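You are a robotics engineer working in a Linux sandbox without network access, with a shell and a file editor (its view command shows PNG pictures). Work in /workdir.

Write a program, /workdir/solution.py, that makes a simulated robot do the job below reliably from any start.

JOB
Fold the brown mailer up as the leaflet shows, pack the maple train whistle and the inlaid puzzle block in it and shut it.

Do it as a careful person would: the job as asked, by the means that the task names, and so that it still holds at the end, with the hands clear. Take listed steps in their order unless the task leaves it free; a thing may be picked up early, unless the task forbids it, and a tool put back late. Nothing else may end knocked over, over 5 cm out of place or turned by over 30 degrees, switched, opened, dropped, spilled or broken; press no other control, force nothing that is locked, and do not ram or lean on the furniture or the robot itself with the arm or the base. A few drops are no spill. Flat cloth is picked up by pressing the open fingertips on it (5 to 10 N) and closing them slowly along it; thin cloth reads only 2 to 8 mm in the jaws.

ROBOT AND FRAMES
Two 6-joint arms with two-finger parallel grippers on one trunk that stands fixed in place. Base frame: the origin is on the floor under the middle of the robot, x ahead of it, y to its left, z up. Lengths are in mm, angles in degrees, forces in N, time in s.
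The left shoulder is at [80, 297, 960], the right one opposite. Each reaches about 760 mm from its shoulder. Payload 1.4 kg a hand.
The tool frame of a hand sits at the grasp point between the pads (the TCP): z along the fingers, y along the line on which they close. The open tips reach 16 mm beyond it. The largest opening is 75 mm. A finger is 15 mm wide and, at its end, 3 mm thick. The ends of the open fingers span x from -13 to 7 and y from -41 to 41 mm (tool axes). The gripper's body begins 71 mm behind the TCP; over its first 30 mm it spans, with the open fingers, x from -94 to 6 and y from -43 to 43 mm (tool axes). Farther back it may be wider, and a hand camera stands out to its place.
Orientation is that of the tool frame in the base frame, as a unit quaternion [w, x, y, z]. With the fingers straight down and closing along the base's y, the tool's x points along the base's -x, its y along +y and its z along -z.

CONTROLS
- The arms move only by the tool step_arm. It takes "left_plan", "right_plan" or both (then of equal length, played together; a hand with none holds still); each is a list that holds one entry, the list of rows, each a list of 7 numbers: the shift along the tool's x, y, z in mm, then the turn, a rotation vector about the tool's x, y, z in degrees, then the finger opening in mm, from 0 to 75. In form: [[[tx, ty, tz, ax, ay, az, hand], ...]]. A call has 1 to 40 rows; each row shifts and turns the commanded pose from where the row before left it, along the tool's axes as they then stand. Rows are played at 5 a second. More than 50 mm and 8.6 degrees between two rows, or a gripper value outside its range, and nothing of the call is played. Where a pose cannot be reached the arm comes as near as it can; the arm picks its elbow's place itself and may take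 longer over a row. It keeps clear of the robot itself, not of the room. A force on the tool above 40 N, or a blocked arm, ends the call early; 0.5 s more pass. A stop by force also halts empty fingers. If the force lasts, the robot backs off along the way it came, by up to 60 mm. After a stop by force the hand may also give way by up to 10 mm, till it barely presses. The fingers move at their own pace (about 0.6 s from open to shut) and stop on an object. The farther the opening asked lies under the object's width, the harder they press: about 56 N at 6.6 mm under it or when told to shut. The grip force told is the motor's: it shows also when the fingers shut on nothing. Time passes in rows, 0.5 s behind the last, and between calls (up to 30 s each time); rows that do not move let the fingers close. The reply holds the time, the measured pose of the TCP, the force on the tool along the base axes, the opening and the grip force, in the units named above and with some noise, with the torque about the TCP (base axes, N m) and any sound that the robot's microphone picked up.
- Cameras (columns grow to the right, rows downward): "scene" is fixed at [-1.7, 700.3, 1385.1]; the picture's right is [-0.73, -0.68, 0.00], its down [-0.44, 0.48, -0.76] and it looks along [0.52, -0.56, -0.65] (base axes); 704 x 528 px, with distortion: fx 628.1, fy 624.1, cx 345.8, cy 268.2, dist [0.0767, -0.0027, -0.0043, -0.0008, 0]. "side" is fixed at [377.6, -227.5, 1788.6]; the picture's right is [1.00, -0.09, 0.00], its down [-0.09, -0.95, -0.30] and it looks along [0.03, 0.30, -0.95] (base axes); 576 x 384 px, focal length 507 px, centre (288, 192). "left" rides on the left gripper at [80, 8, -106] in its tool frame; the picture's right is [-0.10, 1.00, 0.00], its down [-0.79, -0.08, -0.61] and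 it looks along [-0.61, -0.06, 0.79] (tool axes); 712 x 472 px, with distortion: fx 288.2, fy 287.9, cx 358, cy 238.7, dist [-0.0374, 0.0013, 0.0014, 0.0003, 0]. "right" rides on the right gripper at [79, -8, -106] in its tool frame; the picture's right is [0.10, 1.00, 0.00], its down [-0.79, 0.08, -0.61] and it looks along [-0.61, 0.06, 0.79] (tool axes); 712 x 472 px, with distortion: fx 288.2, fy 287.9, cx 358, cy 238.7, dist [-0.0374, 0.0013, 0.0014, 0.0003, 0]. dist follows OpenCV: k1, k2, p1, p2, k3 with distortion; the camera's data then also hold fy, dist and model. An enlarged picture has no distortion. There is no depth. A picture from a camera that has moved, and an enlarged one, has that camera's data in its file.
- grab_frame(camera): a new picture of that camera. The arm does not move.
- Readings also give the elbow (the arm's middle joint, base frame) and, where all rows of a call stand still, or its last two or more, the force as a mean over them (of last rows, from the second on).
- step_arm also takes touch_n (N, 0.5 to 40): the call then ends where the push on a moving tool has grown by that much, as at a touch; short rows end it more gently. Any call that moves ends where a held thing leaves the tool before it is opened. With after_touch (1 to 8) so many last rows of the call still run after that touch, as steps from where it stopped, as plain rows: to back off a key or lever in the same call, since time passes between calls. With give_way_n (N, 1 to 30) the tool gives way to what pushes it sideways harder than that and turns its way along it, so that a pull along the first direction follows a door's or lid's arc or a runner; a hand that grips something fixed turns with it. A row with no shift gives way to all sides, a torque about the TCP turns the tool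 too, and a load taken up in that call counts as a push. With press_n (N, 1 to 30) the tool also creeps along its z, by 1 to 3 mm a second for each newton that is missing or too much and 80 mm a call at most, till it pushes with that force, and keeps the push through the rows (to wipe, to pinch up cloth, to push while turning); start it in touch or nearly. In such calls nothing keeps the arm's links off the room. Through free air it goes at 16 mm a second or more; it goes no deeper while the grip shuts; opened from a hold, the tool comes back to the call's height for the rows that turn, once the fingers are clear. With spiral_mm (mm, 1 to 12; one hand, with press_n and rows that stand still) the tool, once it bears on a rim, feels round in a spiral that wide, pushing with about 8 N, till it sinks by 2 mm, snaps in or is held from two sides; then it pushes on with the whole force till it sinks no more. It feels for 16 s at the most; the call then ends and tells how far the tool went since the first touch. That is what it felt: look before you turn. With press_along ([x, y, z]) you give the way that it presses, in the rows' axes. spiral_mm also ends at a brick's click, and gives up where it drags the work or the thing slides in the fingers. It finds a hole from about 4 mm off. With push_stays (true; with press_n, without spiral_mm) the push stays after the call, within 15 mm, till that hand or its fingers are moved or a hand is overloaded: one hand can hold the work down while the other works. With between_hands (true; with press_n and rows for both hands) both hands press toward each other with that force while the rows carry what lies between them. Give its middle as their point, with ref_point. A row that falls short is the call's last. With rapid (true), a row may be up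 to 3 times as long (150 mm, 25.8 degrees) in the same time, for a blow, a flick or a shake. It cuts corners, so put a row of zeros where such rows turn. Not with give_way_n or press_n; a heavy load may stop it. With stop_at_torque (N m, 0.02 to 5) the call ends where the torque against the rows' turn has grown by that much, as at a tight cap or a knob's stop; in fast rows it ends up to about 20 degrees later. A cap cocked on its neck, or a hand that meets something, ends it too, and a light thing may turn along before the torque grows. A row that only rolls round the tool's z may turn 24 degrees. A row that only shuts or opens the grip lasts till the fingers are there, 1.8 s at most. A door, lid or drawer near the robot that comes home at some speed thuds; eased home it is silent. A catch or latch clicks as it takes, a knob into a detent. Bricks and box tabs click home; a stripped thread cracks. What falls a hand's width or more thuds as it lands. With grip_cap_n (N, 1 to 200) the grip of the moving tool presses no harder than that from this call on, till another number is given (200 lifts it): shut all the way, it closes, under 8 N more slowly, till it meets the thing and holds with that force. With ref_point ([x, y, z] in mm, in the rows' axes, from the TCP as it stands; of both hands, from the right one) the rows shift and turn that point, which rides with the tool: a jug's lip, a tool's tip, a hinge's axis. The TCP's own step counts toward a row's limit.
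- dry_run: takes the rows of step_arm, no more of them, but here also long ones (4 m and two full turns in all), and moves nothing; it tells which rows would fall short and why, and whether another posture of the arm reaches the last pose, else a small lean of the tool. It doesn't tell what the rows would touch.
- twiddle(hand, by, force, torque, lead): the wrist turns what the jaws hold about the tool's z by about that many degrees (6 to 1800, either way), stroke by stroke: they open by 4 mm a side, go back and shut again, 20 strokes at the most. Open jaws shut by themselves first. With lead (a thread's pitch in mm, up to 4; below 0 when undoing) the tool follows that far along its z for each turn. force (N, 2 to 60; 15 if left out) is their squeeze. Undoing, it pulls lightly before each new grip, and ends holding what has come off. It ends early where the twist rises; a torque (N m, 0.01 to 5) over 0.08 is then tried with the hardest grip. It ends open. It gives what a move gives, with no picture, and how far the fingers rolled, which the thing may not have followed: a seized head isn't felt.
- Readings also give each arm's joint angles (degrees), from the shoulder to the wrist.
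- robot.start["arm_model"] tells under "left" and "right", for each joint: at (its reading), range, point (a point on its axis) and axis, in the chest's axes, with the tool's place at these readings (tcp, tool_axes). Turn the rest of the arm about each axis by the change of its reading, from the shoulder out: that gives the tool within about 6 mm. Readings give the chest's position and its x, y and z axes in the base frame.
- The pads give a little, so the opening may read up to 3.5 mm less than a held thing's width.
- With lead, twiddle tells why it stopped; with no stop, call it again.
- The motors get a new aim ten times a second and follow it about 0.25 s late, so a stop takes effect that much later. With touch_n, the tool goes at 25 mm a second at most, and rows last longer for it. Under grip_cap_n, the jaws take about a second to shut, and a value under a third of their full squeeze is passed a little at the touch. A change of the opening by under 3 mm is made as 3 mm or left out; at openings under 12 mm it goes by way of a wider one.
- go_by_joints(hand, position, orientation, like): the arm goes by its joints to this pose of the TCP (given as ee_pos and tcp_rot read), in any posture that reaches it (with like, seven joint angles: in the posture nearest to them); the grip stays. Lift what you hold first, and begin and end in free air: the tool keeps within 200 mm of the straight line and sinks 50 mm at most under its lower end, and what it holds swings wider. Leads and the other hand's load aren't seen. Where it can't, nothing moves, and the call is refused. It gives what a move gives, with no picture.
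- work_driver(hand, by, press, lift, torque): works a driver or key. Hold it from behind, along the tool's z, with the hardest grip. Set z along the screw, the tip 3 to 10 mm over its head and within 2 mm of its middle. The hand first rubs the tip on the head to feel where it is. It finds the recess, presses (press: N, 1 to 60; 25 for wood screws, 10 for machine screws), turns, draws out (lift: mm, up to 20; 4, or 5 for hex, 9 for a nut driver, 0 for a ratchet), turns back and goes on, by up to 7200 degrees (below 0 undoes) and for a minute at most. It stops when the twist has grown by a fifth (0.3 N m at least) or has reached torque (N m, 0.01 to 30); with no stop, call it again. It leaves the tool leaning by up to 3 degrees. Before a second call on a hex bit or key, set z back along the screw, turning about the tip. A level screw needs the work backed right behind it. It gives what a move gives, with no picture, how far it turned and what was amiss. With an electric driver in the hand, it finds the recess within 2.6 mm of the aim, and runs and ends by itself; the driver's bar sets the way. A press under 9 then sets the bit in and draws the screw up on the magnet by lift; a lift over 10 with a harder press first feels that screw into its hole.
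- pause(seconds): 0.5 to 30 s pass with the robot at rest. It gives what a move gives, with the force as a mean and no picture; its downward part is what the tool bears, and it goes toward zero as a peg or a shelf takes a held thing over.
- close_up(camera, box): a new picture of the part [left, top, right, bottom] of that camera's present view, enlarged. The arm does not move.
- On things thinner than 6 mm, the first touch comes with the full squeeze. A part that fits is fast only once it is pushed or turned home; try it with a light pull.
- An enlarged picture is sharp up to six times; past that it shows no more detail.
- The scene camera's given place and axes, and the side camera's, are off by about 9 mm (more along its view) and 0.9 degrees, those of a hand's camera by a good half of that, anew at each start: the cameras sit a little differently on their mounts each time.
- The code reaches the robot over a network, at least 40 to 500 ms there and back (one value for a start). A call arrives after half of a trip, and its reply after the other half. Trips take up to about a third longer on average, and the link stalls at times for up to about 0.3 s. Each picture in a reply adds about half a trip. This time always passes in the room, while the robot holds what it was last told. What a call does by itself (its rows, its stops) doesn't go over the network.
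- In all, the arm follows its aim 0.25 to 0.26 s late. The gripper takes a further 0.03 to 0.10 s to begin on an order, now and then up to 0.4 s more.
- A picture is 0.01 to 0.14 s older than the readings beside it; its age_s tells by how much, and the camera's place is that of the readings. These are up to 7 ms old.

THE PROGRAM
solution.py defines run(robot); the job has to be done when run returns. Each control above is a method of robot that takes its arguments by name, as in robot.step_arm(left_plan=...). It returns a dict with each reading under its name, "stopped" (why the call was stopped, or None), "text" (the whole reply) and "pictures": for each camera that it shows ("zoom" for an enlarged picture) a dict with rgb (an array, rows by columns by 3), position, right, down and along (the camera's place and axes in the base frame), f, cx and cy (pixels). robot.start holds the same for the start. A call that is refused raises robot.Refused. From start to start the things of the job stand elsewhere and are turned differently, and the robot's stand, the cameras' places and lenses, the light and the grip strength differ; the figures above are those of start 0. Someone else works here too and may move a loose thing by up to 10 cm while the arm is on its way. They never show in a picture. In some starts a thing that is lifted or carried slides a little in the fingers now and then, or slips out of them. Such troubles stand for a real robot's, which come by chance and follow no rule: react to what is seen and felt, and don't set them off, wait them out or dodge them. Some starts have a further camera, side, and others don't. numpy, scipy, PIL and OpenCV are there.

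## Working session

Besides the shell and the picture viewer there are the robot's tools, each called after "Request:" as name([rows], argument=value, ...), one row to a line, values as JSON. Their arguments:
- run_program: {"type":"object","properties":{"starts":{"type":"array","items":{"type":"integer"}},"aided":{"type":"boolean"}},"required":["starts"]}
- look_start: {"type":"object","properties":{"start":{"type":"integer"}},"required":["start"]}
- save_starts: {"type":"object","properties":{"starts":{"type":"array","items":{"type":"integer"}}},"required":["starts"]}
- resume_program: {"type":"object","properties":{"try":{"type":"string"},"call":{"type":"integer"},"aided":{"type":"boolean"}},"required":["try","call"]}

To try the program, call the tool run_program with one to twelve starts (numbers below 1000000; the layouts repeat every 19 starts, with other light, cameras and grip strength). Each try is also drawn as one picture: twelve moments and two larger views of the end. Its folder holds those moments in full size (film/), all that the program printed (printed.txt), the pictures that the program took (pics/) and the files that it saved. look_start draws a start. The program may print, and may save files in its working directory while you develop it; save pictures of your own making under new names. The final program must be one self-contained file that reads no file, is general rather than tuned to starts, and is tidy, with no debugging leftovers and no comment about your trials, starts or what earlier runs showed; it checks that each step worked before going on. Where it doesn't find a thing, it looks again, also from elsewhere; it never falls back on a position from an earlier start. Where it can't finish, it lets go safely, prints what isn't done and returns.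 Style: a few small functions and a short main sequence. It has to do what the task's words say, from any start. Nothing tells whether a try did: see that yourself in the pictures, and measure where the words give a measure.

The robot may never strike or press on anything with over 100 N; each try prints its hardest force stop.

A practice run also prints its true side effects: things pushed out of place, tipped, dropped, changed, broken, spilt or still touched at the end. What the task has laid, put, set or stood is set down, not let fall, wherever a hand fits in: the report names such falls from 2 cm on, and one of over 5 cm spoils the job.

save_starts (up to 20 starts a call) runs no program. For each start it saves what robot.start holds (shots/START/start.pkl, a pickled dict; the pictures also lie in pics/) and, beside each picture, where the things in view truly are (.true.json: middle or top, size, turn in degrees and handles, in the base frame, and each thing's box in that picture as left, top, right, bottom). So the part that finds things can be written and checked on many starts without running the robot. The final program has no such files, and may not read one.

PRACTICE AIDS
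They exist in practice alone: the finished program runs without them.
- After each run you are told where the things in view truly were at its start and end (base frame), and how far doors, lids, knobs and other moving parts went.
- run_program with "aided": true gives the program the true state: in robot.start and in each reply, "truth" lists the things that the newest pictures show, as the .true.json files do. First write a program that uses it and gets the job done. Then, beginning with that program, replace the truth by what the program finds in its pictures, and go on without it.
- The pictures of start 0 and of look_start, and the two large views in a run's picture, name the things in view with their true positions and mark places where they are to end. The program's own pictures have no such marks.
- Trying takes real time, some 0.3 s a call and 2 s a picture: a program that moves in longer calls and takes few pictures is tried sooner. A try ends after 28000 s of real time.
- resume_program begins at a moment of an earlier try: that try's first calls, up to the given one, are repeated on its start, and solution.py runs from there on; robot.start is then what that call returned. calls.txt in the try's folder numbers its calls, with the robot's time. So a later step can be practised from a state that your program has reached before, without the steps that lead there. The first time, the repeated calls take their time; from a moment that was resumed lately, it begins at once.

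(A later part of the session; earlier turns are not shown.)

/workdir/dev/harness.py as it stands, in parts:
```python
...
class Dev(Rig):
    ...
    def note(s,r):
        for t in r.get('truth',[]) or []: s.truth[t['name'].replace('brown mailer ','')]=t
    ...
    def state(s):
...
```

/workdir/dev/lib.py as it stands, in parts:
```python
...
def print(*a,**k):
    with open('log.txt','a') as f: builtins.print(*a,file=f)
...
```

```bash
cd /workdir; cp dev/submitted_088.py solution.py; grep -vE "^\[.*(caught|shut|away|leant)" runs/089_start7613/log.txt | cut -c1-170 | sed -n 1,75p
```

```text
resync left [-0.  -0.4  0.1  0.1  0.1 -0.4]
resync right [ 0.  -0.3 -0.1  0.1 -0.2 -0.1]
learn left 356/396
learn right 309/391
learn right 281/356
learn right 267/346
learn right 257/355
learn right 264/274
learn right 295/326
learn left 372/463
learn left 338/363
learn left 232/289
learn left 4/73
learn left 197/365
learn left 304/332
learn left 2/66
learn left 354/396
learn scene 252/233
[36] spot tray 0.76 [ 444.  -163.3] -46
gauge [-8.3 -6.  -0.4]
MARK get_bearings 37 t=119  | [299. 222.  -5.] z741 t0 13:46
--- raise_wall back
plan lift_ear pry left 8 cost 5.0
[39] glance 202/238 [ 0.5  0.4 -0.2] 
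[54] t=174 seen 0.86 Lb=24 | [293. 214.  -5.] 
--- raise_wall back
plan drag pinch left 9 cost 0.5
[56] glance 33/79 [ 0.5  0.3 -2.1] 
[62] dragged l[ 84.5 119.   15.6] F[1 1 0] w2/59 Lb=28 | [298. 218.   5.] z742 t0
[72] t=231 seen 0.90 Lb=26 | [293. 212.   5.] 
--- raise_wall back
plan fold_by_ear pinch left 9 cost 24.4
[74] glance 279/368 [ 2.7 -0.7 -1. ] 
   >> 81 stopped in row 15 (left hand): the held thing left the tool; the commanded pose is now the measured one
[82] fold 84 l[ 30.7 113.3  16.7] F[-1 -1  2] w0/43 Lb=8 | [309. 153.  30.] z742 t0
resync left [ 0.1 -0.3  0.5 -0.3 -0.   0. ]
[95] t=321 seen 0.87 Lb=17 | [304. 147.  30.] 
--- raise_wall back
plan lift_ear pry left 8 cost 5.6
[97] glance 219/215 [ 1.9 -0.8 -0. ] 
[111] t=376 seen 0.82 Lb=33 | [301. 145.  30.] 
--- raise_wall back
plan drag pinch left 9 cost 0.7
[113] glance 68/146 [-0.4 -0.3  0.5] 
[117] dragged l[ 85.2 118.7  22. ] F[-2 -1  1] w2/58 Lb=39 | [307. 209.   5.] z743 t1
[127] t=429 seen 0.88 Lb=36 | [299. 201.   5.] 
--- raise_wall back
plan fold_by_ear pinch left 9 cost 19.2
[129] glance 214/339 [ 1.6 -0.6 -0.9] 
[135] fold 84 l[ 39.1 107.   28.4] F[-1  1  8] w2/59 B=85 LO=6 Lf=5 Lb=37 | [341. 180.  19.] z751 t6
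[147] t=516 seen 0.80 B=41 Lb=36 | [334. 171.  20.] 
--- raise_wall back
plan drag pinch left 9 cost 0.0
[149] glance 14/14 [0. 0. 0.] 
[154] dragged l[ 64.3 119.2  28.2] F[-2 -2  1] w2/59 B=41 Lb=33 | [330. 204.  12.] z742 t1
[164] t=577 seen 0.82 B=39 Lb=32 | [322. 198.  12.] 
--- raise_wall back
plan fold_by_ear pinch left 11 cost 6.0
[166] glance 119/267 [ 1.7 -1.   0.1] 
[172] fold 153 l[ 30.5 103.6  34.3] F[0 0 7] w2/59 F=5 B=143 Lb=-28 Rb=-12 | [322. 194.  10.] z747 t5
[184] t=667 seen 0.78 B=86 Lb=-7 Rb=-14 | [310. 200.   6.] 
MARK back 184 t=667 B=87 Lb=-4 Rb=-13 | [318. 208.   6.] z741 t0 13:51
--- raise_wall front
plan drag pinch right 9 cost 0.5
[186] glance 64/114 [0.  0.3 2.2] 
[191] dragged r[ 64.3 -67.8 103.7] F[0 0 0] w2/59 B=85 Lb=-4 Rb=-13 | [427. 201. -18.] z742 t0
[201] t=733 seen 0.81 B=84 Lb=-6 Rb=-14 | [420. 192. -18.] 
--- raise_wall front
plan lift_ear pry left 8 cost 5.1
[203] glance 225/340 [ 1.8 -0.2 -0.1] 
[217] t=789 seen 0.81 B=83 Lf=24 Lb=-6 Rb=-14 | [420. 190. -18.] 
--- raise_wall front
plan fold_by_ear pinch left 13 cost 15.4
[219] glance 99/87 [ 0.1 -0.5  0.6] 
[224] fold 140 l[-39.3 112.9  31.7] F[-3 -2  2] w2/59 F=136 B=82 Lf=-34 Lb=-4 Rb=-13 | [436. 197. -17.] z743 t1
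```

```bash
cd /workdir; python3 - <<'EOF'
import re
for r in ('088_start7613','089_start7613'):
    L=[l.split() for l in open(f'runs/{r}/calls.txt')]
    s=''
    for l in L:
        k={'step_arm':'.','grab_frame':'P','pause':'Z','go_by_joints':'J'}.get(l[3],'?')
        s+=k+(f'[{l[0]}]' if k=='Z' else '')
    print(r,len(L)); print(s)
EOF
ls runs/088_start7613/pics | grep png | tr '\n' ' ' | sed 's/.png//g'
```

```text
088_start7613 421
.J.J.P..P.P.P.P.P.P..P.P.P.P.P.P.P.P..P.........P..P.P.P..........P..P.P.P.......Z[82].....P..P.P.P..P.P.P..P.P.P.........P..P.P.P........P..P.P.P..P..P.P.P.........P..P.P.P........P..P.P.P.........P..P.P.P..........P..P.P.P..P..P.P.P.........P..P.P.P........P..P.P.P..P..P.P.P.........P..P.P.P........P..P.P.P..P..P.P.P.........P..P.P.P........P..P.P.P..P..P.P.P.........P..P.P.P..P..P.P.P......Z[393].....P..P.P.P.........P..P.P
089_start7613 236
.J.J.P..P.P.P.P.P.P..P.P.P.P.P.P.P.P..P.........P..P.P.P..........P..P.P.P........Z[83]....J.P..P.P.P........P..P.P.P........P..P.P.P......Z[136].....P..P.P.P.........P..P.P.P......Z[173].....P..P.P.P.........P..P.P.P........P..P.P.P.....Z[225].....P..P.P
000_left 000_right 000_scene 000_side 009_left 014_right 016_right 020_right 023_right 026_right 029_right 033_left 036_left 039_left 042_left 045_left 047_left 051_scene 053_right 057_left 070_left 074_right 077_scene 079_left 093_left 097_right 099_scene 101_left 118_left 121_right 124_scene 126_left 130_right 132_scene 134_left 138_right 140_scene 142_left 153_left 157_right 159_scene 161_left 171_left 174_right 177_scene 179_left 182_left 186_right 188_scene 190_left 201_left 204_right 206_scene 208_left 217_left 221_right 223_scene 225_left 236_left 239_right 241_scene 243_left 254_left 258_right 260_scene 262_left 265_left 268_right 271_scene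 273_left 283_left 287_right 289_scene 291_left 300_left 303_right 306_scene 308_left 311_left 314_right 316_scene 318_left 328_left 331_right 334_scene 336_left 345_left 348_right 350_scene 352_left 355_left 358_right 360_scene 362_left 372_left 375_right 377_scene 379_left 388_left 391_right 393_scene 395_left 398_left 401_right 403_scene 405_left 415_left 418_right 420_scene 422_left 425_left 428_right 430_scene 432_left 445_left 449_right 451_scene 453_left 463_left 466_right 468_scene 
```

```bash
cd /workdir; python3 - <<'EOF'
import cv2,numpy as np,glob
ns=[79,93,101,118,126,134,142,153,161,171,179,182,190,201,208,217,225,236,243,254]
ims=[]
for n in ns:
    im=cv2.imread(f'runs/088_start7613/pics/{n:03d}_left.png'); im=cv2.resize(im,(356,236),interpolation=cv2.INTER_AREA); cv2.putText(im,str(n),(4,18),0,0.6,(0,0,255),2); ims.append(im)
cv2.imwrite('my/m.png',np.vstack([np.hstack(ims[i:i+4]) for i in range(0,20,4)]))
EOF
```

```text
(no output)
```

View /workdir/my/m.png

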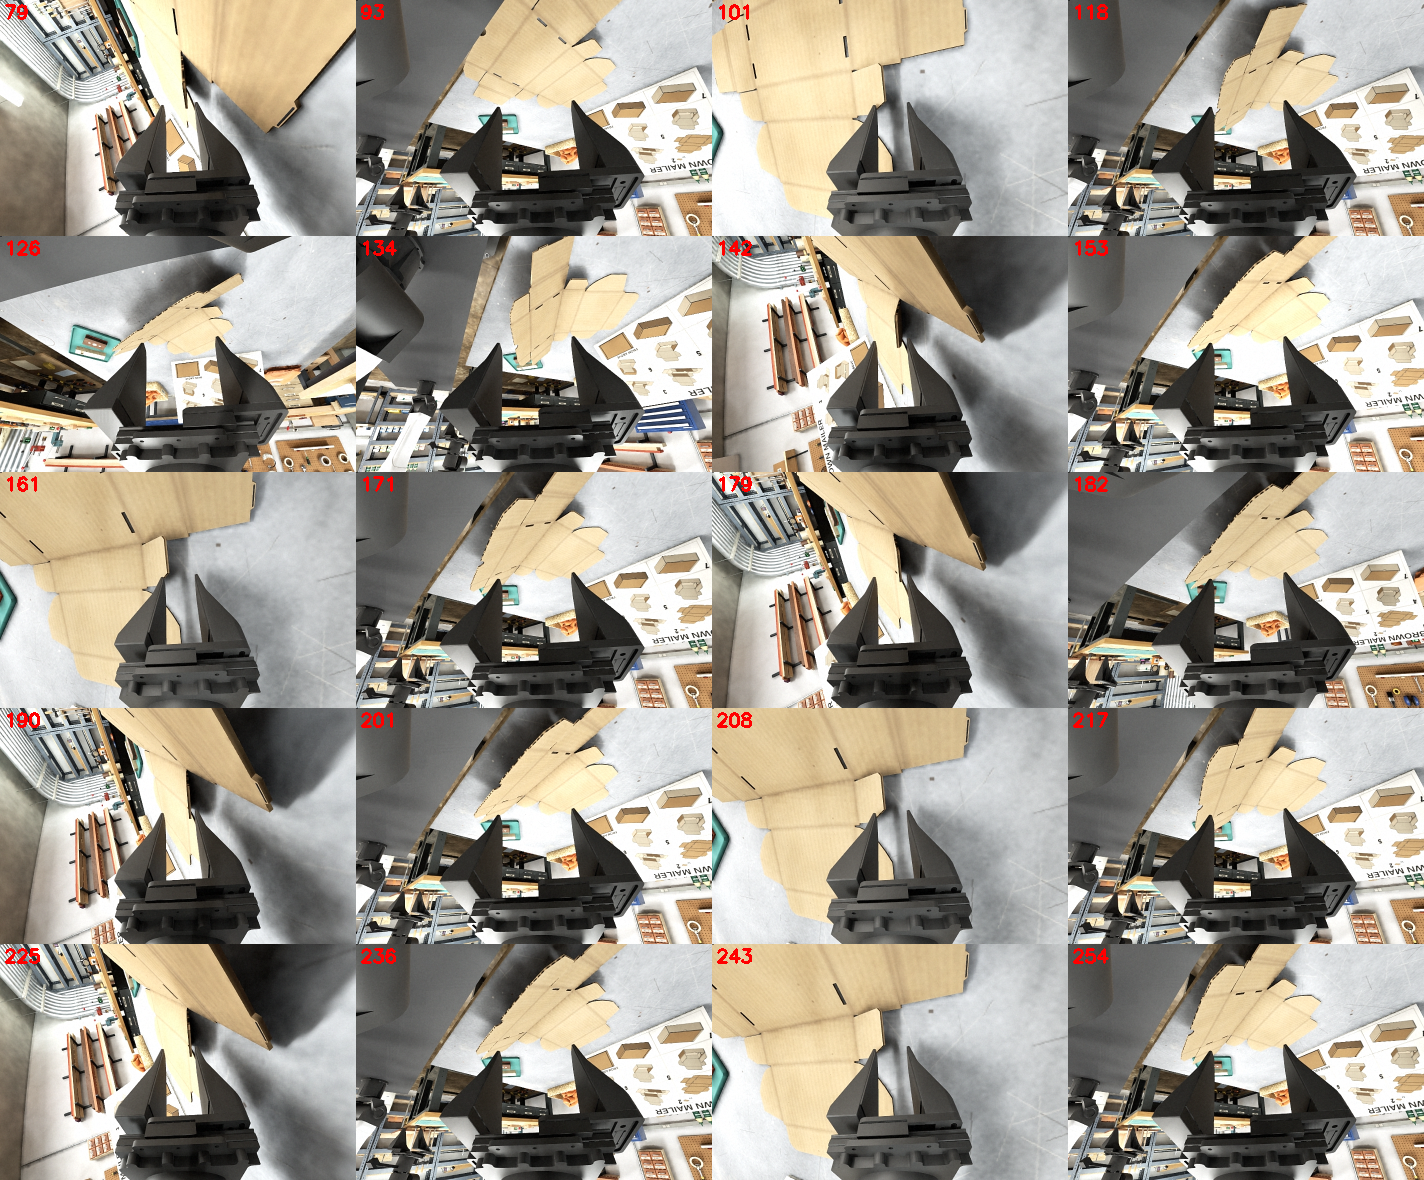

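```bash
cd /workdir; python3 - <<'EOF'
import cv2,numpy as np,glob
ns=['077_scene','093_left','097_right','099_scene','101_left','118_left','121_right','124_scene','132_scene']
ims=[]
for n in ns:
    im=cv2.imread(f'runs/088_start7613/pics/{n}.png'); im=cv2.resize(im,(480,330),interpolation=cv2.INTER_AREA); cv2.putText(im,str(n),(4,18),0,0.6,(0,0,255),2); ims.append(im)
cv2.imwrite('my/m.png',np.vstack([np.hstack(ims[i:i+3]) for i in range(0,9,3)]))
EOF
sed -n 74,125p runs/088_start7613/calls.txt | awk '{printf "%s:%s:%s ",$1,$2,substr($4,1,4)}'
```

```text
74:238.6:grab 75:240.1:step 76:241.2:step 77:242.4:step 78:243.6:step 79:245.9:step 80:248.1:step 81:252.7:step 82:278.5:paus 83:280.3:step 84:282.1:step 85:283.9:step 86:290.9:step 87:297.2:step 88:297.5:grab 89:303.9:step 90:311.3:step 91:311.6:grab 92:319.1:step 93:319.3:grab 94:329.7:step 95:330.0:grab 96:334.6:step 97:342.0:step 98:342.2:grab 99:349.7:step 100:350.0:grab 101:362.1:step 102:362.4:grab 103:369.5:step 104:377.6:step 105:377.9:grab 106:386.2:step 107:386.4:grab 108:397.1:step 109:397.4:grab 110:398.8:step 111:400.0:step 112:402.2:step 113:404.4:step 114:407.8:step 115:409.4:step 116:411.2:step 117:416.6:step 118:423.0:step 119:423.2:grab 120:429.7:step 121:436.8:step 122:437.1:grab 123:444.4:step 124:444.6:grab 125:454.1:step 
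```

View /workdir/my/m.png

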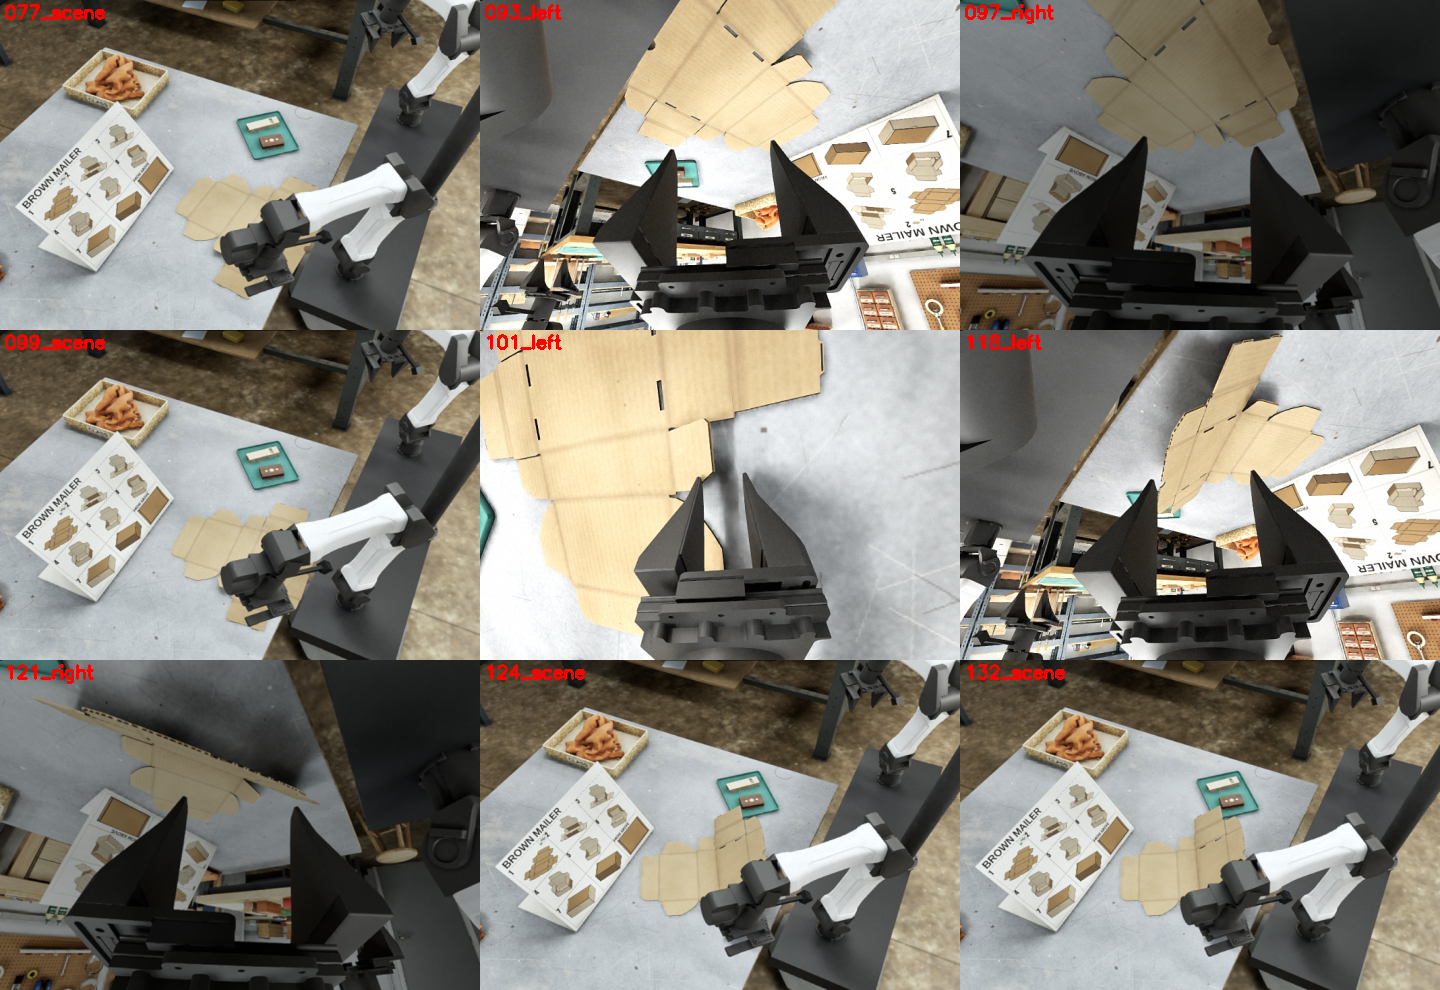

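```bash
cd /workdir; cat > solution.py <<'EOF'
import sys; sys.path.insert(0,'/workdir/dev')
from plan import *
def run(robot):
    r=robot.pause(seconds=0.5); rig=Dev.__new__(Dev); rig.truth={}; rig.note(robot.start); rig.note(r)
    for c in ('scene','right','left'): rig.note(robot.grab_frame(camera=c))
    print(rig.state(), r['left_gripper_width'], r['left_ee_pos'], r['left_contact_force'])
EOF
```

```text
(no output)
```

Request:
resume_program(try="088_start7613", call=83, aided=true)

```text
start 7613: the program ran to its end; ended at 283 s after 4 calls; force stops 0; side effects: toy mailer left back ear is still touched; picture: runs/090_start7613/film.png
truly, at the start (base frame, mm): brown mailer middle [299.0, 222.0, 741.0], turned -95.0 degrees; maple train whistle middle [495.0, -179.0, 752.0], turned 46.0 degrees; brown mailer inside top [303.0, 221.0, 743.0], turned -95.0 degrees; inlaid puzzle block middle [436.0, -115.0, 752.0], turned 39.0 degrees; brown mailer back wall middle [387.0, 213.0, 741.0], turned to -0.0 degrees (shut 90.0, open 0.0); brown mailer front wall middle [211.0, 230.0, 741.0], turned to -0.0 degrees (shut 90.0, open 0.0); brown mailer left outer wall middle [311.0, 349.0, 741.0], turned to -0.0 degrees (shut 90.0, open 0.0); brown mailer left back ear middle [397.0, 334.0, 741.0], turned to 0.0 degrees (shut 90.0, open 0.0); brown mailer right outer wall middle [287.0, 94.0, 741.0], turned to -0.0 degrees (shut 90.0, open 0.0); brown mailer left wall top middle [314.0, 382.0, 741.0], turned to 0.0 degrees (shut 90.0, open 0.0); brown mailer left front ear middle [223.0, 350.0, 741.0], turned to -0.0 degrees (shut 90.0, open 0.0); brown mailer right back ear middle [374.0, 93.0, 741.0], turned to 0.0 degrees (shut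 90.0, open 0.0); brown mailer lid middle [473.0, 205.0, 741.0], turned to -0.0 degrees (shut 90.0, open 0.0); brown mailer right front ear middle [200.0, 109.0, 741.0], turned to -0.0 degrees (shut 90.0, open 0.0); brown mailer right wall top middle [283.0, 62.0, 741.0], turned to 0.0 degrees (shut 90.0, open 0.0); brown mailer left inner wall middle [317.0, 414.0, 741.0], turned to 0.0 degrees (shut 90.0, open 0.0)
truly, at the end (base frame, mm): brown mailer middle [358.0, 175.0, 745.0], turned -61.0 degrees; maple train whistle middle [495.0, -179.0, 752.0], turned 46.0 degrees; brown mailer inside top [361.0, 177.0, 746.0], turned -61.0 degrees; inlaid puzzle block middle [436.0, -115.0, 752.0], turned 39.0 degrees; brown mailer left back ear middle [348.0, 305.0, 772.0], turned to 30.4 degrees (shut 90.0, open 0.0); brown mailer left outer wall middle [295.0, 286.0, 742.0], turned to 2.1 degrees (shut 90.0, open 0.0); brown mailer left wall top middle [279.0, 315.0, 742.0], turned to 1.3 degrees (shut 90.0, open 0.0); brown mailer left inner wall middle [263.0, 343.0, 743.0], turned to 0.1 degrees (shut 90.0, open 0.0); brown mailer left lid wing middle [388.0, 321.0, 852.0], turned to -0.8 degrees (shut 90.0, open 0.0); brown mailer back wall middle [417.0, 209.0, 773.0], turned to 71.2 degrees (shut 90.0, open 0.0); brown mailer left front ear middle [222.0, 238.0, 742.0], turned to 1.8 degrees (shut 90.0, open 0.0); brown mailer lid middle [440.0, 225.0, 855.0], turned to -0.5 degrees (shut 90.0, open 0.0); brown mailer front wall middle [281.0, 131.0, 745.0], turned to 0.1 degrees (shut 90.0, open 0.0); brown mailer tuck flap middle [463.0, 241.0, 933.0], turned to -0.0 degrees (shut 90.0, open 0.0); brown mailer right lid wing middle [494.0, 131.0, 860.0],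 turned to 0.3 degrees (shut 90.0, open 0.0); brown mailer right back ear middle [476.0, 103.0, 776.0], turned to 0.2 degrees (shut 90.0, open 0.0)
truly, parts that move: brown mailer back wall turns from 90 (shut) to 0 (open) degrees: -0 at the start, -0.4 to 82.9 on the way, 71.2 at the end; brown mailer front wall turns from 90 (shut) to 0 (open) degrees: -0 at the start, -0 to 0.1 on the way, 0.1 at the end; brown mailer left outer wall turns from 90 (shut) to 0 (open) degrees: -0 at the start, -0 to 6.5 on the way, 2.1 at the end; brown mailer left back ear turns from 90 (shut) to 0 (open) degrees: 0 at the start, 0 to 74.3 on the way, 30.4 at the end; brown mailer right outer wall turns from 90 (shut) to 0 (open) degrees: -0 at the start, -0 to 0.2 on the way, 0.2 at the end; brown mailer left wall top turns from 90 (shut) to 0 (open) degrees: 0 at the start, 0 to 2.7 on the way, 1.3 at the end; brown mailer left front ear turns from 90 (shut) to 0 (open) degrees: -0 at the start, -0 to 5.8 on the way, 1.8 at the end; brown mailer right back ear turns from 90 (shut) to 0 (open) degrees: 0 at the start, 0 to 0.3 on the way, 0.2 at the end
B=71 Lb=30 | [358. 175.  29.] z745 t2 2.1 [325.2, 328.6, 790.6] [-1.4, -0.2, 4.1]
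```

```bash
cd /workdir; cp dev/submitted_088.py solution.py; for d in runs/07[5-9]* runs/08*; do [ -f $d/log.txt ] || continue; n=${d##*start}; s=$(awk '/MARK back/{exit} /\] fold [0-9]|left the tool/' $d/log.txt | sed -E 's/.*left the tool.*/SLIP/; s/.*fold ([0-9]+) .* w([0-9]+)\/[0-9]+ (.*)\| (.*)/f\1 \4/' | tr -s ' ' | tr '\n' ';'); [ -n "$s" ] && echo "$(basename $d) L$((n%19)) $s"; done | cut -c1-200
```

```text
080_start3801 L1 f83 [329. 191. 19.] z746 t3;f153 [328. 186. 16.] z747 t5;
080_start3802 L2 f70 [360. 256. 24.] z741 t0;f153 [352. 232. 27.] z746 t4;
080_start3803 L3 f70 [383. 228. 28.] z744 t1;f153 [369. 210. 24.] z745 t4;
080_start3804 L4 f70 [336. 267. 20.] z742 t0;f153 [329. 237. 16.] z746 t5;
080_start3806 L6 f70 [365. 188. 25.] z744 t1;f153 [365. 182. 22.] z746 t4;
080_start3807 L7 f70 [264. 195. 7.] z743 t1;f153 [310. 184. 10.] z746 t5;
080_start3809 L9 f70 [364. 180. 27.] z744 t1;f153 [347. 180. 21.] z746 t4;
080_start3811 L11 f70 [359. 194. 24.] z744 t2;f153 [354. 192. 21.] z746 t5;
080_start3812 L12 f83 [363. 192. 24.] z746 t3;f153 [355. 189. 21.] z747 t5;
080_start3813 L13 f70 [302. 205. 8.] z743 t1;f153 [313. 189. 10.] z746 t4;
080_start3814 L14 f70 [311. 194. 11.] z742 t1;f153 [308. 191. 10.] z746 t4;
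080_start3815 L15 f70 [372. 192. 26.] z743 t1;f153 [354. 177. 22.] z745 t4;
084_start5707 L7 f70 [273. 192. 6.] z742 t0;f153 [306. 186. 11.] z747 t5;
084_start5710 L10 f70 [376. 197. 24.] z741 t0;f153 [365. 184. 23.] z746 t5;
084_start5715 L15 f70 [366. 195. 25.] z742 t0;f153 [358. 190. 23.] z746 t5;
084_start5717 L17 f69 [373. 188. 24.] z744 t1;f153 [367. 179. 20.] z748 t6;
084_start5718 L18 f70 [277. 192. 6.] z742 t0;f153 [310. 186. 9.] z747 t5;
084_start5726 L7 f70 [267. 192. 7.] z742 t0;f153 [309. 188. 11.] z746 t5;
089_start7606 L6 f70 [365. 188. 24.] z743 t1;f153 [362. 184. 22.] z745 t4;
089_start7613 L13 SLIP;f84 [309. 153. 30.] z742 t0;f84 [341. 180. 19.] z751 t6;f153 [322. 194. 10.] z747 t5;
```

```bash
cd /workdir; python3 - <<'EOF'
for r in ('088_start7606',):
    L=[l.split() for l in open(f'runs/{r}/calls.txt')]
    s=''
    for l in L:
        k={'step_arm':'.','grab_frame':'P','pause':'Z','go_by_joints':'J'}.get(l[3],'?')
        s+=k+(f'[{l[0]}]' if k in'ZJ' else '')
    print(r,len(L)); print(s)
EOF
for d in runs/08[0-9]*; do [ -f $d/log.txt ] || continue; s=$(awk '/MARK back/{f=1} /MARK raise_walls/{exit} f&&/\] fold [0-9]|stopped/' $d/log.txt | cut -c1-130); [ -n "$s" ] && echo "$(basename $d) $s"; done
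```

```text
088_start7606 711
.J[2].J[4].P..P.P.P.P.P.P..P.P.P.P.P.P.P.P..P........P..P.P.P..........P..P.P.P........Z[82]....J[87].P..P.P.P.........P..P.P.P......Z[120].....P..P.P..P..........P..P.P.P.........P..P.P.P........P..P.P.P.....Z[191].....P..P.P.P..........P..P.P.P.......P.P.P....Z[239]...P.P.P....Z[252]...P.P....P..P.P.P........P.P.P...Z[287]...P.P.P....Z[300]...P.P.P..........P.......................P..P.P.P.......P.P...P.P.P........................P..P.P..P..........P..P.P.P...............P..P.P.P.................P..P.P.P...P.........P......P...P..P.P.P...P........P.......P...P..P.P.P..........P..P.P.P......P.P.P......Z[567].....P.P.P............Z[590]....P.P.P......Z[606].....P.P.P......Z[623]......P.P.P..............Z[649]......P.P.P.............PP............................J[704].P..P.P
080_start3801 [202] fold 139 l[-41.7 111.8  31. ] F[-4 -3  3] w2/57 F=137 B=82 Lf=-34 Lb=-4 Rb=-13 | [414. 172. -18.] z742 t0
080_start3802 [164] fold 140 l[-40.7 111.3  32.1] F[-3 -2  2] w2/55 F=137 B=83 Lf=-35 Lb=-4 Rb=-13 | [426. 174. -19.] z743 t1
080_start3803 [170] fold 140 l[-41.8 111.7  30.8] F[-2 -3  4] w2/51 F=137 B=84 Lf=-34 Lb=-8 Rb=-14 | [438. 184. -17.] z742 t1
080_start3804 [186] fold 139 l[-39.9 112.7  29.5] F[0 1 1] w2/58 F=137 B=82 Lf=-34 Lb=-4 Rb=-12 | [434. 223. -16.] z742 t0
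080_start3806 [177] fold 140 l[-37.1 113.8  30. ] F[-2 -1  2] w2/56 F=137 B=83 Lf=-30 Lb=-7 Rb=-14 | [434. 165. -18.] z742 t0
080_start3807 [184] fold 139 l[-41.1 113.8  31.4] F[-3 -1  2] w2/58 F=136 B=82 Lf=-35 Lb=-6 Rb=-12 | [420. 169. -18.] z742 t0
080_start3809 [173] fold 140 l[-41.7 110.8  31.2] F[-3 -1  3] w2/53 F=137 B=82 Lf=-34 Lb=-7 Rb=-12 | [418. 165. -18.] z742 t0
080_start3811 [186] fold 140 l[-37.6 111.6  30.2] F[-3 -2  2] w2/57 F=137 B=82 Lf=-35 Lb=-5 Rb=-13 | [433. 170. -17.] z742 t0
080_start3812 [201] fold 140 l[-39.9 112.4  30.3] F[-2 -2  3] w2/56 F=136 B=82 Lf=-34 Lb=-4 Rb=-13 | [426. 180. -16.] z742 t0
080_start3813 [165] fold 140 l[-39.7 113.1  29.7] F[-3 -2  3] w2/59 F=137 B=82 Lf=-35 Lb=-8 Rb=-12 | [426. 193. -18.] z742 t0
080_start3814 [166] fold 139 l[-42.3 111.8  30.5] F[-3 -2  2] w2/53 F=137 B=82 Lf=-35 Lb=-4 Rb=-12 | [411. 178. -17.] z742 t0
080_start3815 [173] fold 140 l[-40.1 112.7  30.9] F[-3 -1  4] w2/55 F=137 B=83 Lf=-34 Lb=-8 Rb=-13 | [432. 173. -18.] z742 t0
084_start5707 [207] fold 139 l[-39.3 113.   31.5] F[-3 -3  3] w2/58 F=137 B=81 Lf=-34 Lb=-5 Rb=-12 | [419. 179. -16.] z742 t0
084_start5710 [185] fold 140 l[-39.9 111.   30.3] F[-3 -2  3] w2/57 F=137 B=82 Lf=-34 Lb=-5 Rb=-13 | [438. 172. -17.] z742 t0
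084_start5715 [174] fold 140 l[-37.9 111.4  30.3] F[-2 -1  3] w2/55 F=137 B=82 Lf=-34 Lb=-4 Rf=-3 Rb=-12 | [423. 175. -18.] z742 t0
084_start5717 [251] fold 140 l[-41.2 111.4  28.3] F[-5 -4  3] w2/52 F=137 B=83 Lf=-29 Rb=-11 | [438. 167. -19.] z742 t0
084_start5718 [189] fold 139 l[-40.  113.1  30. ] F[-2 -2  3] w2/59 F=136 B=81 Lf=-35 Lb=-7 Rb=-12 | [427. 165. -17.] z742 t0
084_start5726 [190] fold 139 l[-41.3 113.4  32.2] F[-2 -1  2] w2/58 F=136 B=82 Lf=-33 Lb=-5 Rb=-12 | [426. 175. -15.] z742 t0
089_start7606 [173] fold 140 l[-41.6 110.2  31.2] F[-3 -2  3] w2/56 F=137 B=83 Lf=-35 Lb=-6 Rb=-14 | [436. 166. -18.] z742 t0
089_start7613 [224] fold 140 l[-39.3 112.9  31.7] F[-3 -2  2] w2/59 F=136 B=82 Lf=-34 Lb=-4 Rb=-13 | [436. 197. -17.] z743 t1
```

```bash
cd /workdir; sed -n '74,88p;672,705p' runs/088_start7606/calls.txt | awk '{printf "%s:%s:%s ",$1,$2,substr($4,1,4)}'; cat > solution.py <<'EOF'
import sys; sys.path.insert(0,'/workdir/dev')
from plan import *
def run(robot):
    rig=Dev.__new__(Dev); rig.truth={}; rig.note(robot.start); print(robot.start['text'][:600])
    for c in ('scene','right','left'): rig.note(robot.grab_frame(camera=c))
    print(rig.state())
EOF
```

```text
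74:234.1:step 75:235.2:step 76:236.3:step 77:237.5:step 78:238.7:step 79:240.6:step 80:242.7:step 81:247.3:step 82:273.0:paus 83:274.7:step 84:276.4:step 85:278.2:step 86:282.7:step 87:283.7:go_b 88:289.1:step 672:2270.2:step 673:2271.9:step 674:2272.1:grab 675:2272.4:grab 676:2274.4:step 677:2275.9:step 678:2277.4:step 679:2280.3:step 680:2288.9:step 681:2290.3:step 682:2291.4:step 683:2292.6:step 684:2293.7:step 685:2296.0:step 686:2297.7:step 687:2299.4:step 688:2301.1:step 689:2302.9:step 690:2304.6:step 691:2306.3:step 692:2308.0:step 693:2309.3:step 694:2310.6:step 695:2313.0:step 696:2314.5:step 697:2316.0:step 698:2317.3:step 699:2318.6:step 700:2321.4:step 701:2323.2:step 702:2331.6:step 703:2338.4:step 704:2339.3:go_b 705:2345.6:step 
```

Request:
resume_program(try="088_start7606", call=81, aided=true)

```text
start 7606: the program ran to its end; ended at 248 s after 3 calls; force stops 1, the hardest at 40 N; side effects: toy mailer left back ear is still touched; picture: runs/091_start7606/film.png
truly, at the start (base frame, mm): brown mailer middle [397.0, 57.0, 741.0], turned -103.0 degrees; maple train whistle middle [540.0, -360.0, 752.0], turned -71.0 degrees; brown mailer inside top [401.0, 56.0, 743.0], turned -103.0 degrees; inlaid puzzle block middle [623.0, -336.0, 752.0], turned -78.0 degrees; brown mailer front wall middle [311.0, 76.0, 741.0], turned to 0.0 degrees (shut 90.0, open 0.0); brown mailer right front ear middle [285.0, -42.0, 741.0], turned to -0.0 degrees (shut 90.0, open 0.0); brown mailer left front ear middle [340.0, 194.0, 741.0], turned to -0.0 degrees (shut 90.0, open 0.0); brown mailer right outer wall middle [369.0, -68.0, 741.0], turned to -0.0 degrees (shut 90.0, open 0.0); brown mailer left outer wall middle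 [426.0, 181.0, 741.0], turned to -0.0 degrees (shut 90.0, open 0.0); brown mailer right wall top middle [361.0, -100.0, 741.0], turned to 0.0 degrees (shut 90.0, open 0.0); brown mailer back wall middle [484.0, 37.0, 741.0], turned to -0.0 degrees (shut 90.0, open 0.0); brown mailer right inner wall middle [354.0, -132.0, 741.0], turned to 0.0 degrees (shut 90.0, open 0.0); brown mailer left wall top middle [434.0, 213.0, 741.0], turned to 0.0 degrees (shut 90.0, open 0.0); brown mailer right back ear middle [455.0, -81.0, 741.0], turned to 0.0 degrees (shut 90.0, open 0.0); brown mailer left inner wall middle [441.0, 245.0, 741.0], turned to 0.0 degrees (shut 90.0, open 0.0); brown mailer left back ear middle [510.0, 155.0, 741.0], turned to 0.0 degrees (shut 90.0, open 0.0)
truly, at the end (base frame, mm): brown mailer middle [394.0, 172.0, 749.0], turned -57.0 degrees; maple train whistle middle [540.0, -360.0, 752.0], turned -71.0 degrees; brown mailer inside top [397.0, 174.0, 751.0], turned -57.0 degrees; inlaid puzzle block middle [623.0, -336.0, 752.0], turned -78.0 degrees; brown mailer left back ear middle [370.0, 298.0, 769.0], turned to 32.8 degrees (shut 90.0, open 0.0); brown mailer left outer wall middle [325.0, 279.0, 741.0], turned to 4.7 degrees (shut 90.0, open 0.0); brown mailer left wall top middle [307.0, 306.0, 742.0], turned to -0.0 degrees (shut 90.0, open 0.0); brown mailer left inner wall middle [289.0, 334.0, 742.0], turned to 0.0 degrees (shut 90.0, open 0.0); brown mailer left lid wing middle [390.0, 310.0, 857.0], turned to 0.3 degrees (shut 90.0, open 0.0); brown mailer left front ear middle [255.0, 226.0, 742.0], turned to 4.4 degrees (shut 90.0, open 0.0); brown mailer back wall middle [445.0, 207.0, 779.0], turned to 83.7 degrees (shut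 90.0, open 0.0); brown mailer lid middle [449.0, 218.0, 865.0], turned to 0.1 degrees (shut 90.0, open 0.0); brown mailer front wall middle [320.0, 124.0, 750.0], turned to 0.3 degrees (shut 90.0, open 0.0); brown mailer tuck flap middle [453.0, 229.0, 947.0], turned to -0.0 degrees (shut 90.0, open 0.0); brown mailer right back ear middle [510.0, 106.0, 787.0], turned to 0.7 degrees (shut 90.0, open 0.0); brown mailer right lid wing middle [508.0, 127.0, 875.0], turned to 0.6 degrees (shut 90.0, open 0.0)
truly, parts that move: brown mailer front wall turns from 90 (shut) to 0 (open) degrees: 0 at the start, 0 to 0.3 on the way, 0.3 at the end; brown mailer right front ear turns from 90 (shut) to 0 (open) degrees: -0 at the start, -0 to 0.8 on the way, 0.8 at the end; brown mailer left front ear turns from 90 (shut) to 0 (open) degrees: -0 at the start, -0 to 4.4 on the way, 4.4 at the end; brown mailer right outer wall turns from 90 (shut) to 0 (open) degrees: -0 at the start, -0 to 0.7 on the way, 0.7 at the end; brown mailer left outer wall turns from 90 (shut) to 0 (open) degrees: -0 at the start, -0 to 4.7 on the way, 4.7 at the end; brown mailer right wall top turns from 90 (shut) to 0 (open) degrees: 0 at the start, 0 to 0.1 on the way, 0.1 at the end; brown mailer back wall turns from 90 (shut) to 0 (open) degrees: -0 at the start, -0.1 to 83.7 on the way, 83.7 at the end; brown mailer right inner wall turns from 90 (shut) to 0 (open) degrees: 0 at the start, 0 to 0 on the way, 0 at the end
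time: 247.3
left_ee_pos: [346.5, 314.3, 783.6]
left_tcp_rot: [0.463, 0.187, 0.859, -0.114]
left_contact_force: [-0.7, 0.5, 6.4]
left_wrist_torque: [-0.14, 0.06, -0.03]
left_gripper_width: 2.2
left_finger_force: 38.2
left_joint angles: [-19.8, 18.1, 0.0, 166.8, -51.9, 53.1, -27.8]
left_elbow: [156.2, 334.9, 1210.8]
right_ee_pos: [214.8, -455.2, 1012.7]
right_tcp_rot: [0.127, 0.381, 0.914, -0.054]
right_contact_force: [0.1, 0.4, 0.5]
right_wrist_torque: [0.0, 0.0, 0.0]
right_gripper_width: 75.0
right_finger_force: 0.0
right_joint angles: [-45.0, -16.1, 0.0, 110.2, 69.9, 90.2, 0.2]
right_elbow: [
B=84 LO=5 Lf=4 Lb=33 | [394. 172.  33.] z749 t5
```

Request:
resume_program(try="088_start7606", call=80, aided=true)

```text
start 7606: the program ran to its end; ended at 244 s after 3 calls; force stops 1, the hardest at 40 N; side effects: toy mailer left back ear is still touched; picture: runs/092_start7606/film.png
truly, at the start (base frame, mm): brown mailer middle [397.0, 57.0, 741.0], turned -103.0 degrees; maple train whistle middle [540.0, -360.0, 752.0], turned -71.0 degrees; brown mailer inside top [401.0, 56.0, 743.0], turned -103.0 degrees; inlaid puzzle block middle [623.0, -336.0, 752.0], turned -78.0 degrees; brown mailer front wall middle [311.0, 76.0, 741.0], turned to 0.0 degrees (shut 90.0, open 0.0); brown mailer right front ear middle [285.0, -42.0, 741.0], turned to -0.0 degrees (shut 90.0, open 0.0); brown mailer left front ear middle [340.0, 194.0, 741.0], turned to -0.0 degrees (shut 90.0, open 0.0); brown mailer right outer wall middle [369.0, -68.0, 741.0], turned to -0.0 degrees (shut 90.0, open 0.0); brown mailer left outer wall middle [426.0, 181.0, 741.0], turned to -0.0 degrees (shut 90.0, open 0.0); brown mailer right wall top middle [361.0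, -100.0, 741.0], turned to 0.0 degrees (shut 90.0, open 0.0); brown mailer back wall middle [484.0, 37.0, 741.0], turned to -0.0 degrees (shut 90.0, open 0.0); brown mailer right inner wall middle [354.0, -132.0, 741.0], turned to 0.0 degrees (shut 90.0, open 0.0); brown mailer left wall top middle [434.0, 213.0, 741.0], turned to 0.0 degrees (shut 90.0, open 0.0); brown mailer right back ear middle [455.0, -81.0, 741.0], turned to 0.0 degrees (shut 90.0, open 0.0); brown mailer left inner wall middle [441.0, 245.0, 741.0], turned to 0.0 degrees (shut 90.0, open 0.0); brown mailer left back ear middle [510.0, 155.0, 741.0], turned to 0.0 degrees (shut 90.0, open 0.0)
truly, at the end (base frame, mm): brown mailer middle [369.0, 177.0, 742.0], turned -64.0 degrees; maple train whistle middle [540.0, -360.0, 752.0], turned -71.0 degrees; brown mailer inside top [372.0, 179.0, 743.0], turned -64.0 degrees; inlaid puzzle block middle [623.0, -336.0, 752.0], turned -78.0 degrees; brown mailer left back ear middle [401.0, 311.0, 765.0], turned to 63.6 degrees (shut 90.0, open 0.0); brown mailer left lid wing middle [481.0, 352.0, 742.0], turned to 0.3 degrees (shut 90.0, open 0.0); brown mailer left outer wall middle [313.0, 293.0, 742.0], turned to 0.1 degrees (shut 90.0, open 0.0); brown mailer left wall top middle [299.0, 322.0, 742.0], turned to -0.0 degrees (shut 90.0, open 0.0); brown mailer back wall middle [449.0, 216.0, 742.0], turned to 0.2 degrees (shut 90.0, open 0.0); brown mailer left inner wall middle [285.0, 351.0, 742.0], turned to -0.0 degrees (shut 90.0, open 0.0); brown mailer lid middle [527.0, 254.0, 742.0], turned to 0.2 degrees (shut 90.0, open 0.0); brown mailer left front ear middle [238.0, 249.0, 742.0], turned to 0.2 degrees (shut 90.0, open 0.0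); brown mailer tuck flap middle [602.0, 290.0, 742.0], turned to -0.0 degrees (shut 90.0, open 0.0); brown mailer front wall middle [289.0, 139.0, 742.0], turned to 0.0 degrees (shut 90.0, open 0.0); brown mailer right back ear middle [500.0, 106.0, 742.0], turned to 0.7 degrees (shut 90.0, open 0.0); brown mailer right lid wing middle [575.0, 156.0, 742.0], turned to 0.6 degrees (shut 90.0, open 0.0)
truly, parts that move: brown mailer front wall turns from 90 (shut) to 0 (open) degrees: 0 at the start, 0 to 0 on the way, 0 at the end; brown mailer right front ear turns from 90 (shut) to 0 (open) degrees: -0 at the start, -0 to 0.8 on the way, 0.8 at the end; brown mailer left front ear turns from 90 (shut) to 0 (open) degrees: -0 at the start, -0 to 0.2 on the way, 0.2 at the end; brown mailer right outer wall turns from 90 (shut) to 0 (open) degrees: -0 at the start, -0 to 0.7 on the way, 0.7 at the end; brown mailer left outer wall turns from 90 (shut) to 0 (open) degrees: -0 at the start, -0 to 0.2 on the way, 0.1 at the end; brown mailer right wall top turns from 90 (shut) to 0 (open) degrees: 0 at the start, 0 to 0.1 on the way, 0.1 at the end; brown mailer back wall turns from 90 (shut) to 0 (open) degrees: -0 at the start, -0.1 to 0.2 on the way, 0.2 at the end; brown mailer right inner wall turns from 90 (shut) to 0 (open) degrees: 0 at the start, 0 to 0 on the way, 0 at the end
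time: 242.7
left_ee_pos: [395.7, 325.1, 775.4]
left_tcp_rot: [-0.211, -0.096, 0.938, -0.258]
left_contact_force: [2.5, 1.8, 1.3]
left_mean force: [2.85, 1.73, 1.48]
left_wrist_torque: [-0.15, 0.09, 0.02]
left_gripper_width: 2.2
left_finger_force: 37.5
left_joint angles: [-14.9, 66.7, 0.0, 64.5, 80.0, 65.3, -10.2]
left_elbow: [314.2, 368.1, 1065.0]
right_ee_pos: [214.6, -455.5, 1012.7]
right_tcp_rot: [0.127, 0.381, 0.914, -0.054]
right_contact_force: [0.2, 0.1, -0.1]
right_mean force: [0.02, 0.0, 0.09]
right_wrist_torque: [0.02, 0.02, 0.01]
right_gripper_width: 75.0
right_finger_force: 0.1
righ
Lb=64 | [369. 177.  26.] z742 t0
```

Request:
resume_program(try="088_start7606", call=72, aided=true)

```text
start 7606: the program ran to its end; ended at 234 s after 3 calls; force stops 0; side effects: none; picture: runs/093_start7606/film.png
truly, at the start (base frame, mm): brown mailer middle [397.0, 57.0, 741.0], turned -103.0 degrees; maple train whistle middle [540.0, -360.0, 752.0], turned -71.0 degrees; brown mailer inside top [401.0, 56.0, 743.0], turned -103.0 degrees; inlaid puzzle block middle [623.0, -336.0, 752.0], turned -78.0 degrees; brown mailer front wall middle [311.0, 76.0, 741.0], turned to 0.0 degrees (shut 90.0, open 0.0); brown mailer right front ear middle [285.0, -42.0, 741.0], turned to -0.0 degrees (shut 90.0, open 0.0); brown mailer left front ear middle [340.0, 194.0, 741.0], turned to -0.0 degrees (shut 90.0, open 0.0); brown mailer right outer wall middle [369.0, -68.0, 741.0], turned to -0.0 degrees (shut 90.0, open 0.0); brown mailer left outer wall middle [426.0, 181.0, 741.0], turned to -0.0 degrees (shut 90.0, open 0.0); brown mailer right wall top middle [361.0, -100.0, 741.0], turned to 0.0 degrees (shut 90.0, open 0.0); brown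 mailer back wall middle [484.0, 37.0, 741.0], turned to -0.0 degrees (shut 90.0, open 0.0); brown mailer right inner wall middle [354.0, -132.0, 741.0], turned to 0.0 degrees (shut 90.0, open 0.0); brown mailer left wall top middle [434.0, 213.0, 741.0], turned to 0.0 degrees (shut 90.0, open 0.0); brown mailer right back ear middle [455.0, -81.0, 741.0], turned to 0.0 degrees (shut 90.0, open 0.0); brown mailer left inner wall middle [441.0, 245.0, 741.0], turned to 0.0 degrees (shut 90.0, open 0.0); brown mailer left back ear middle [510.0, 155.0, 741.0], turned to 0.0 degrees (shut 90.0, open 0.0)
truly, at the end (base frame, mm): brown mailer middle [367.0, 192.0, 742.0], turned -68.0 degrees; maple train whistle middle [540.0, -360.0, 752.0], turned -71.0 degrees; brown mailer inside top [371.0, 194.0, 743.0], turned -68.0 degrees; inlaid puzzle block middle [623.0, -336.0, 752.0], turned -78.0 degrees; brown mailer left back ear middle [404.0, 335.0, 753.0], turned to 25.6 degrees (shut 90.0, open 0.0); brown mailer left lid wing middle [490.0, 359.0, 742.0], turned to 0.2 degrees (shut 90.0, open 0.0); brown mailer left wall top middle [307.0, 342.0, 742.0], turned to -0.0 degrees (shut 90.0, open 0.0); brown mailer left outer wall middle [319.0, 311.0, 742.0], turned to 0.1 degrees (shut 90.0, open 0.0); brown mailer left inner wall middle [295.0, 372.0, 742.0], turned to -0.0 degrees (shut 90.0, open 0.0); brown mailer back wall middle [449.0, 225.0, 741.0], turned to 0.0 degrees (shut 90.0, open 0.0); brown mailer lid middle [530.0, 258.0, 742.0], turned to 0.0 degrees (shut 90.0, open 0.0); brown mailer left front ear middle [241.0, 272.0, 742.0], turned to 0.1 degrees (shut 90.0, open 0.0); brown mailer tuck flap middle [607.0, 289.0, 742.0], turned to -0.0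 degrees (shut 90.0, open 0.0); brown mailer front wall middle [285.0, 160.0, 742.0], turned to 0.0 degrees (shut 90.0, open 0.0); brown mailer right lid wing middle [571.0, 157.0, 742.0], turned to 0.6 degrees (shut 90.0, open 0.0); brown mailer right back ear middle [493.0, 113.0, 742.0], turned to 0.7 degrees (shut 90.0, open 0.0)
truly, parts that move: brown mailer front wall turns from 90 (shut) to 0 (open) degrees: 0 at the start, 0 to 0 on the way, 0 at the end; brown mailer right front ear turns from 90 (shut) to 0 (open) degrees: -0 at the start, -0 to 0.8 on the way, 0.8 at the end; brown mailer left front ear turns from 90 (shut) to 0 (open) degrees: -0 at the start, -0 to 0.1 on the way, 0.1 at the end; brown mailer right outer wall turns from 90 (shut) to 0 (open) degrees: -0 at the start, -0 to 0.7 on the way, 0.7 at the end; brown mailer left outer wall turns from 90 (shut) to 0 (open) degrees: -0 at the start, -0 to 0.2 on the way, 0.1 at the end; brown mailer right wall top turns from 90 (shut) to 0 (open) degrees: 0 at the start, 0 to 0.1 on the way, 0.1 at the end; brown mailer back wall turns from 90 (shut) to 0 (open) degrees: -0 at the start, -0.1 to 0.1 on the way, 0 at the end; brown mailer right inner wall turns from 90 (shut) to 0 (open) degrees: 0 at the start, 0 to 0 on the way, 0 at the end
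time: 232.6
left_ee_pos: [412.2, 378.8, 768.8]
left_tcp_rot: [-0.172, -0.08, 0.954, -0.234]
left_contact_force: [-2.3, -0.4, 0.7]
left_mean force: [-2.27, -0.76, 0.98]
left_wrist_torque: [0.05, 0.04, -0.02]
left_gripper_width: 32.2
left_finger_force: 0.1
left_joint angles: [-20.0, 70.6, 0.0, 54.4, 82.7, 69.8, -15.5]
left_elbow: [313.2, 392.1, 1048.0]
right_ee_pos: [214.5, -455.6, 1012.8]
right_tcp_rot: [0.127, 0.381, 0.914, -0.054]
right_contact_force: [0.7, -0.1, 0.3]
right_mean force: [0.54, -0.2, 0.49]
right_wrist_torque: [0.01, 0.0, 0.02]
right_gripper_width: 75.0
right_finger_force: 0.1
r
Lb=26 | [367. 192.  22.] z742 t0
```

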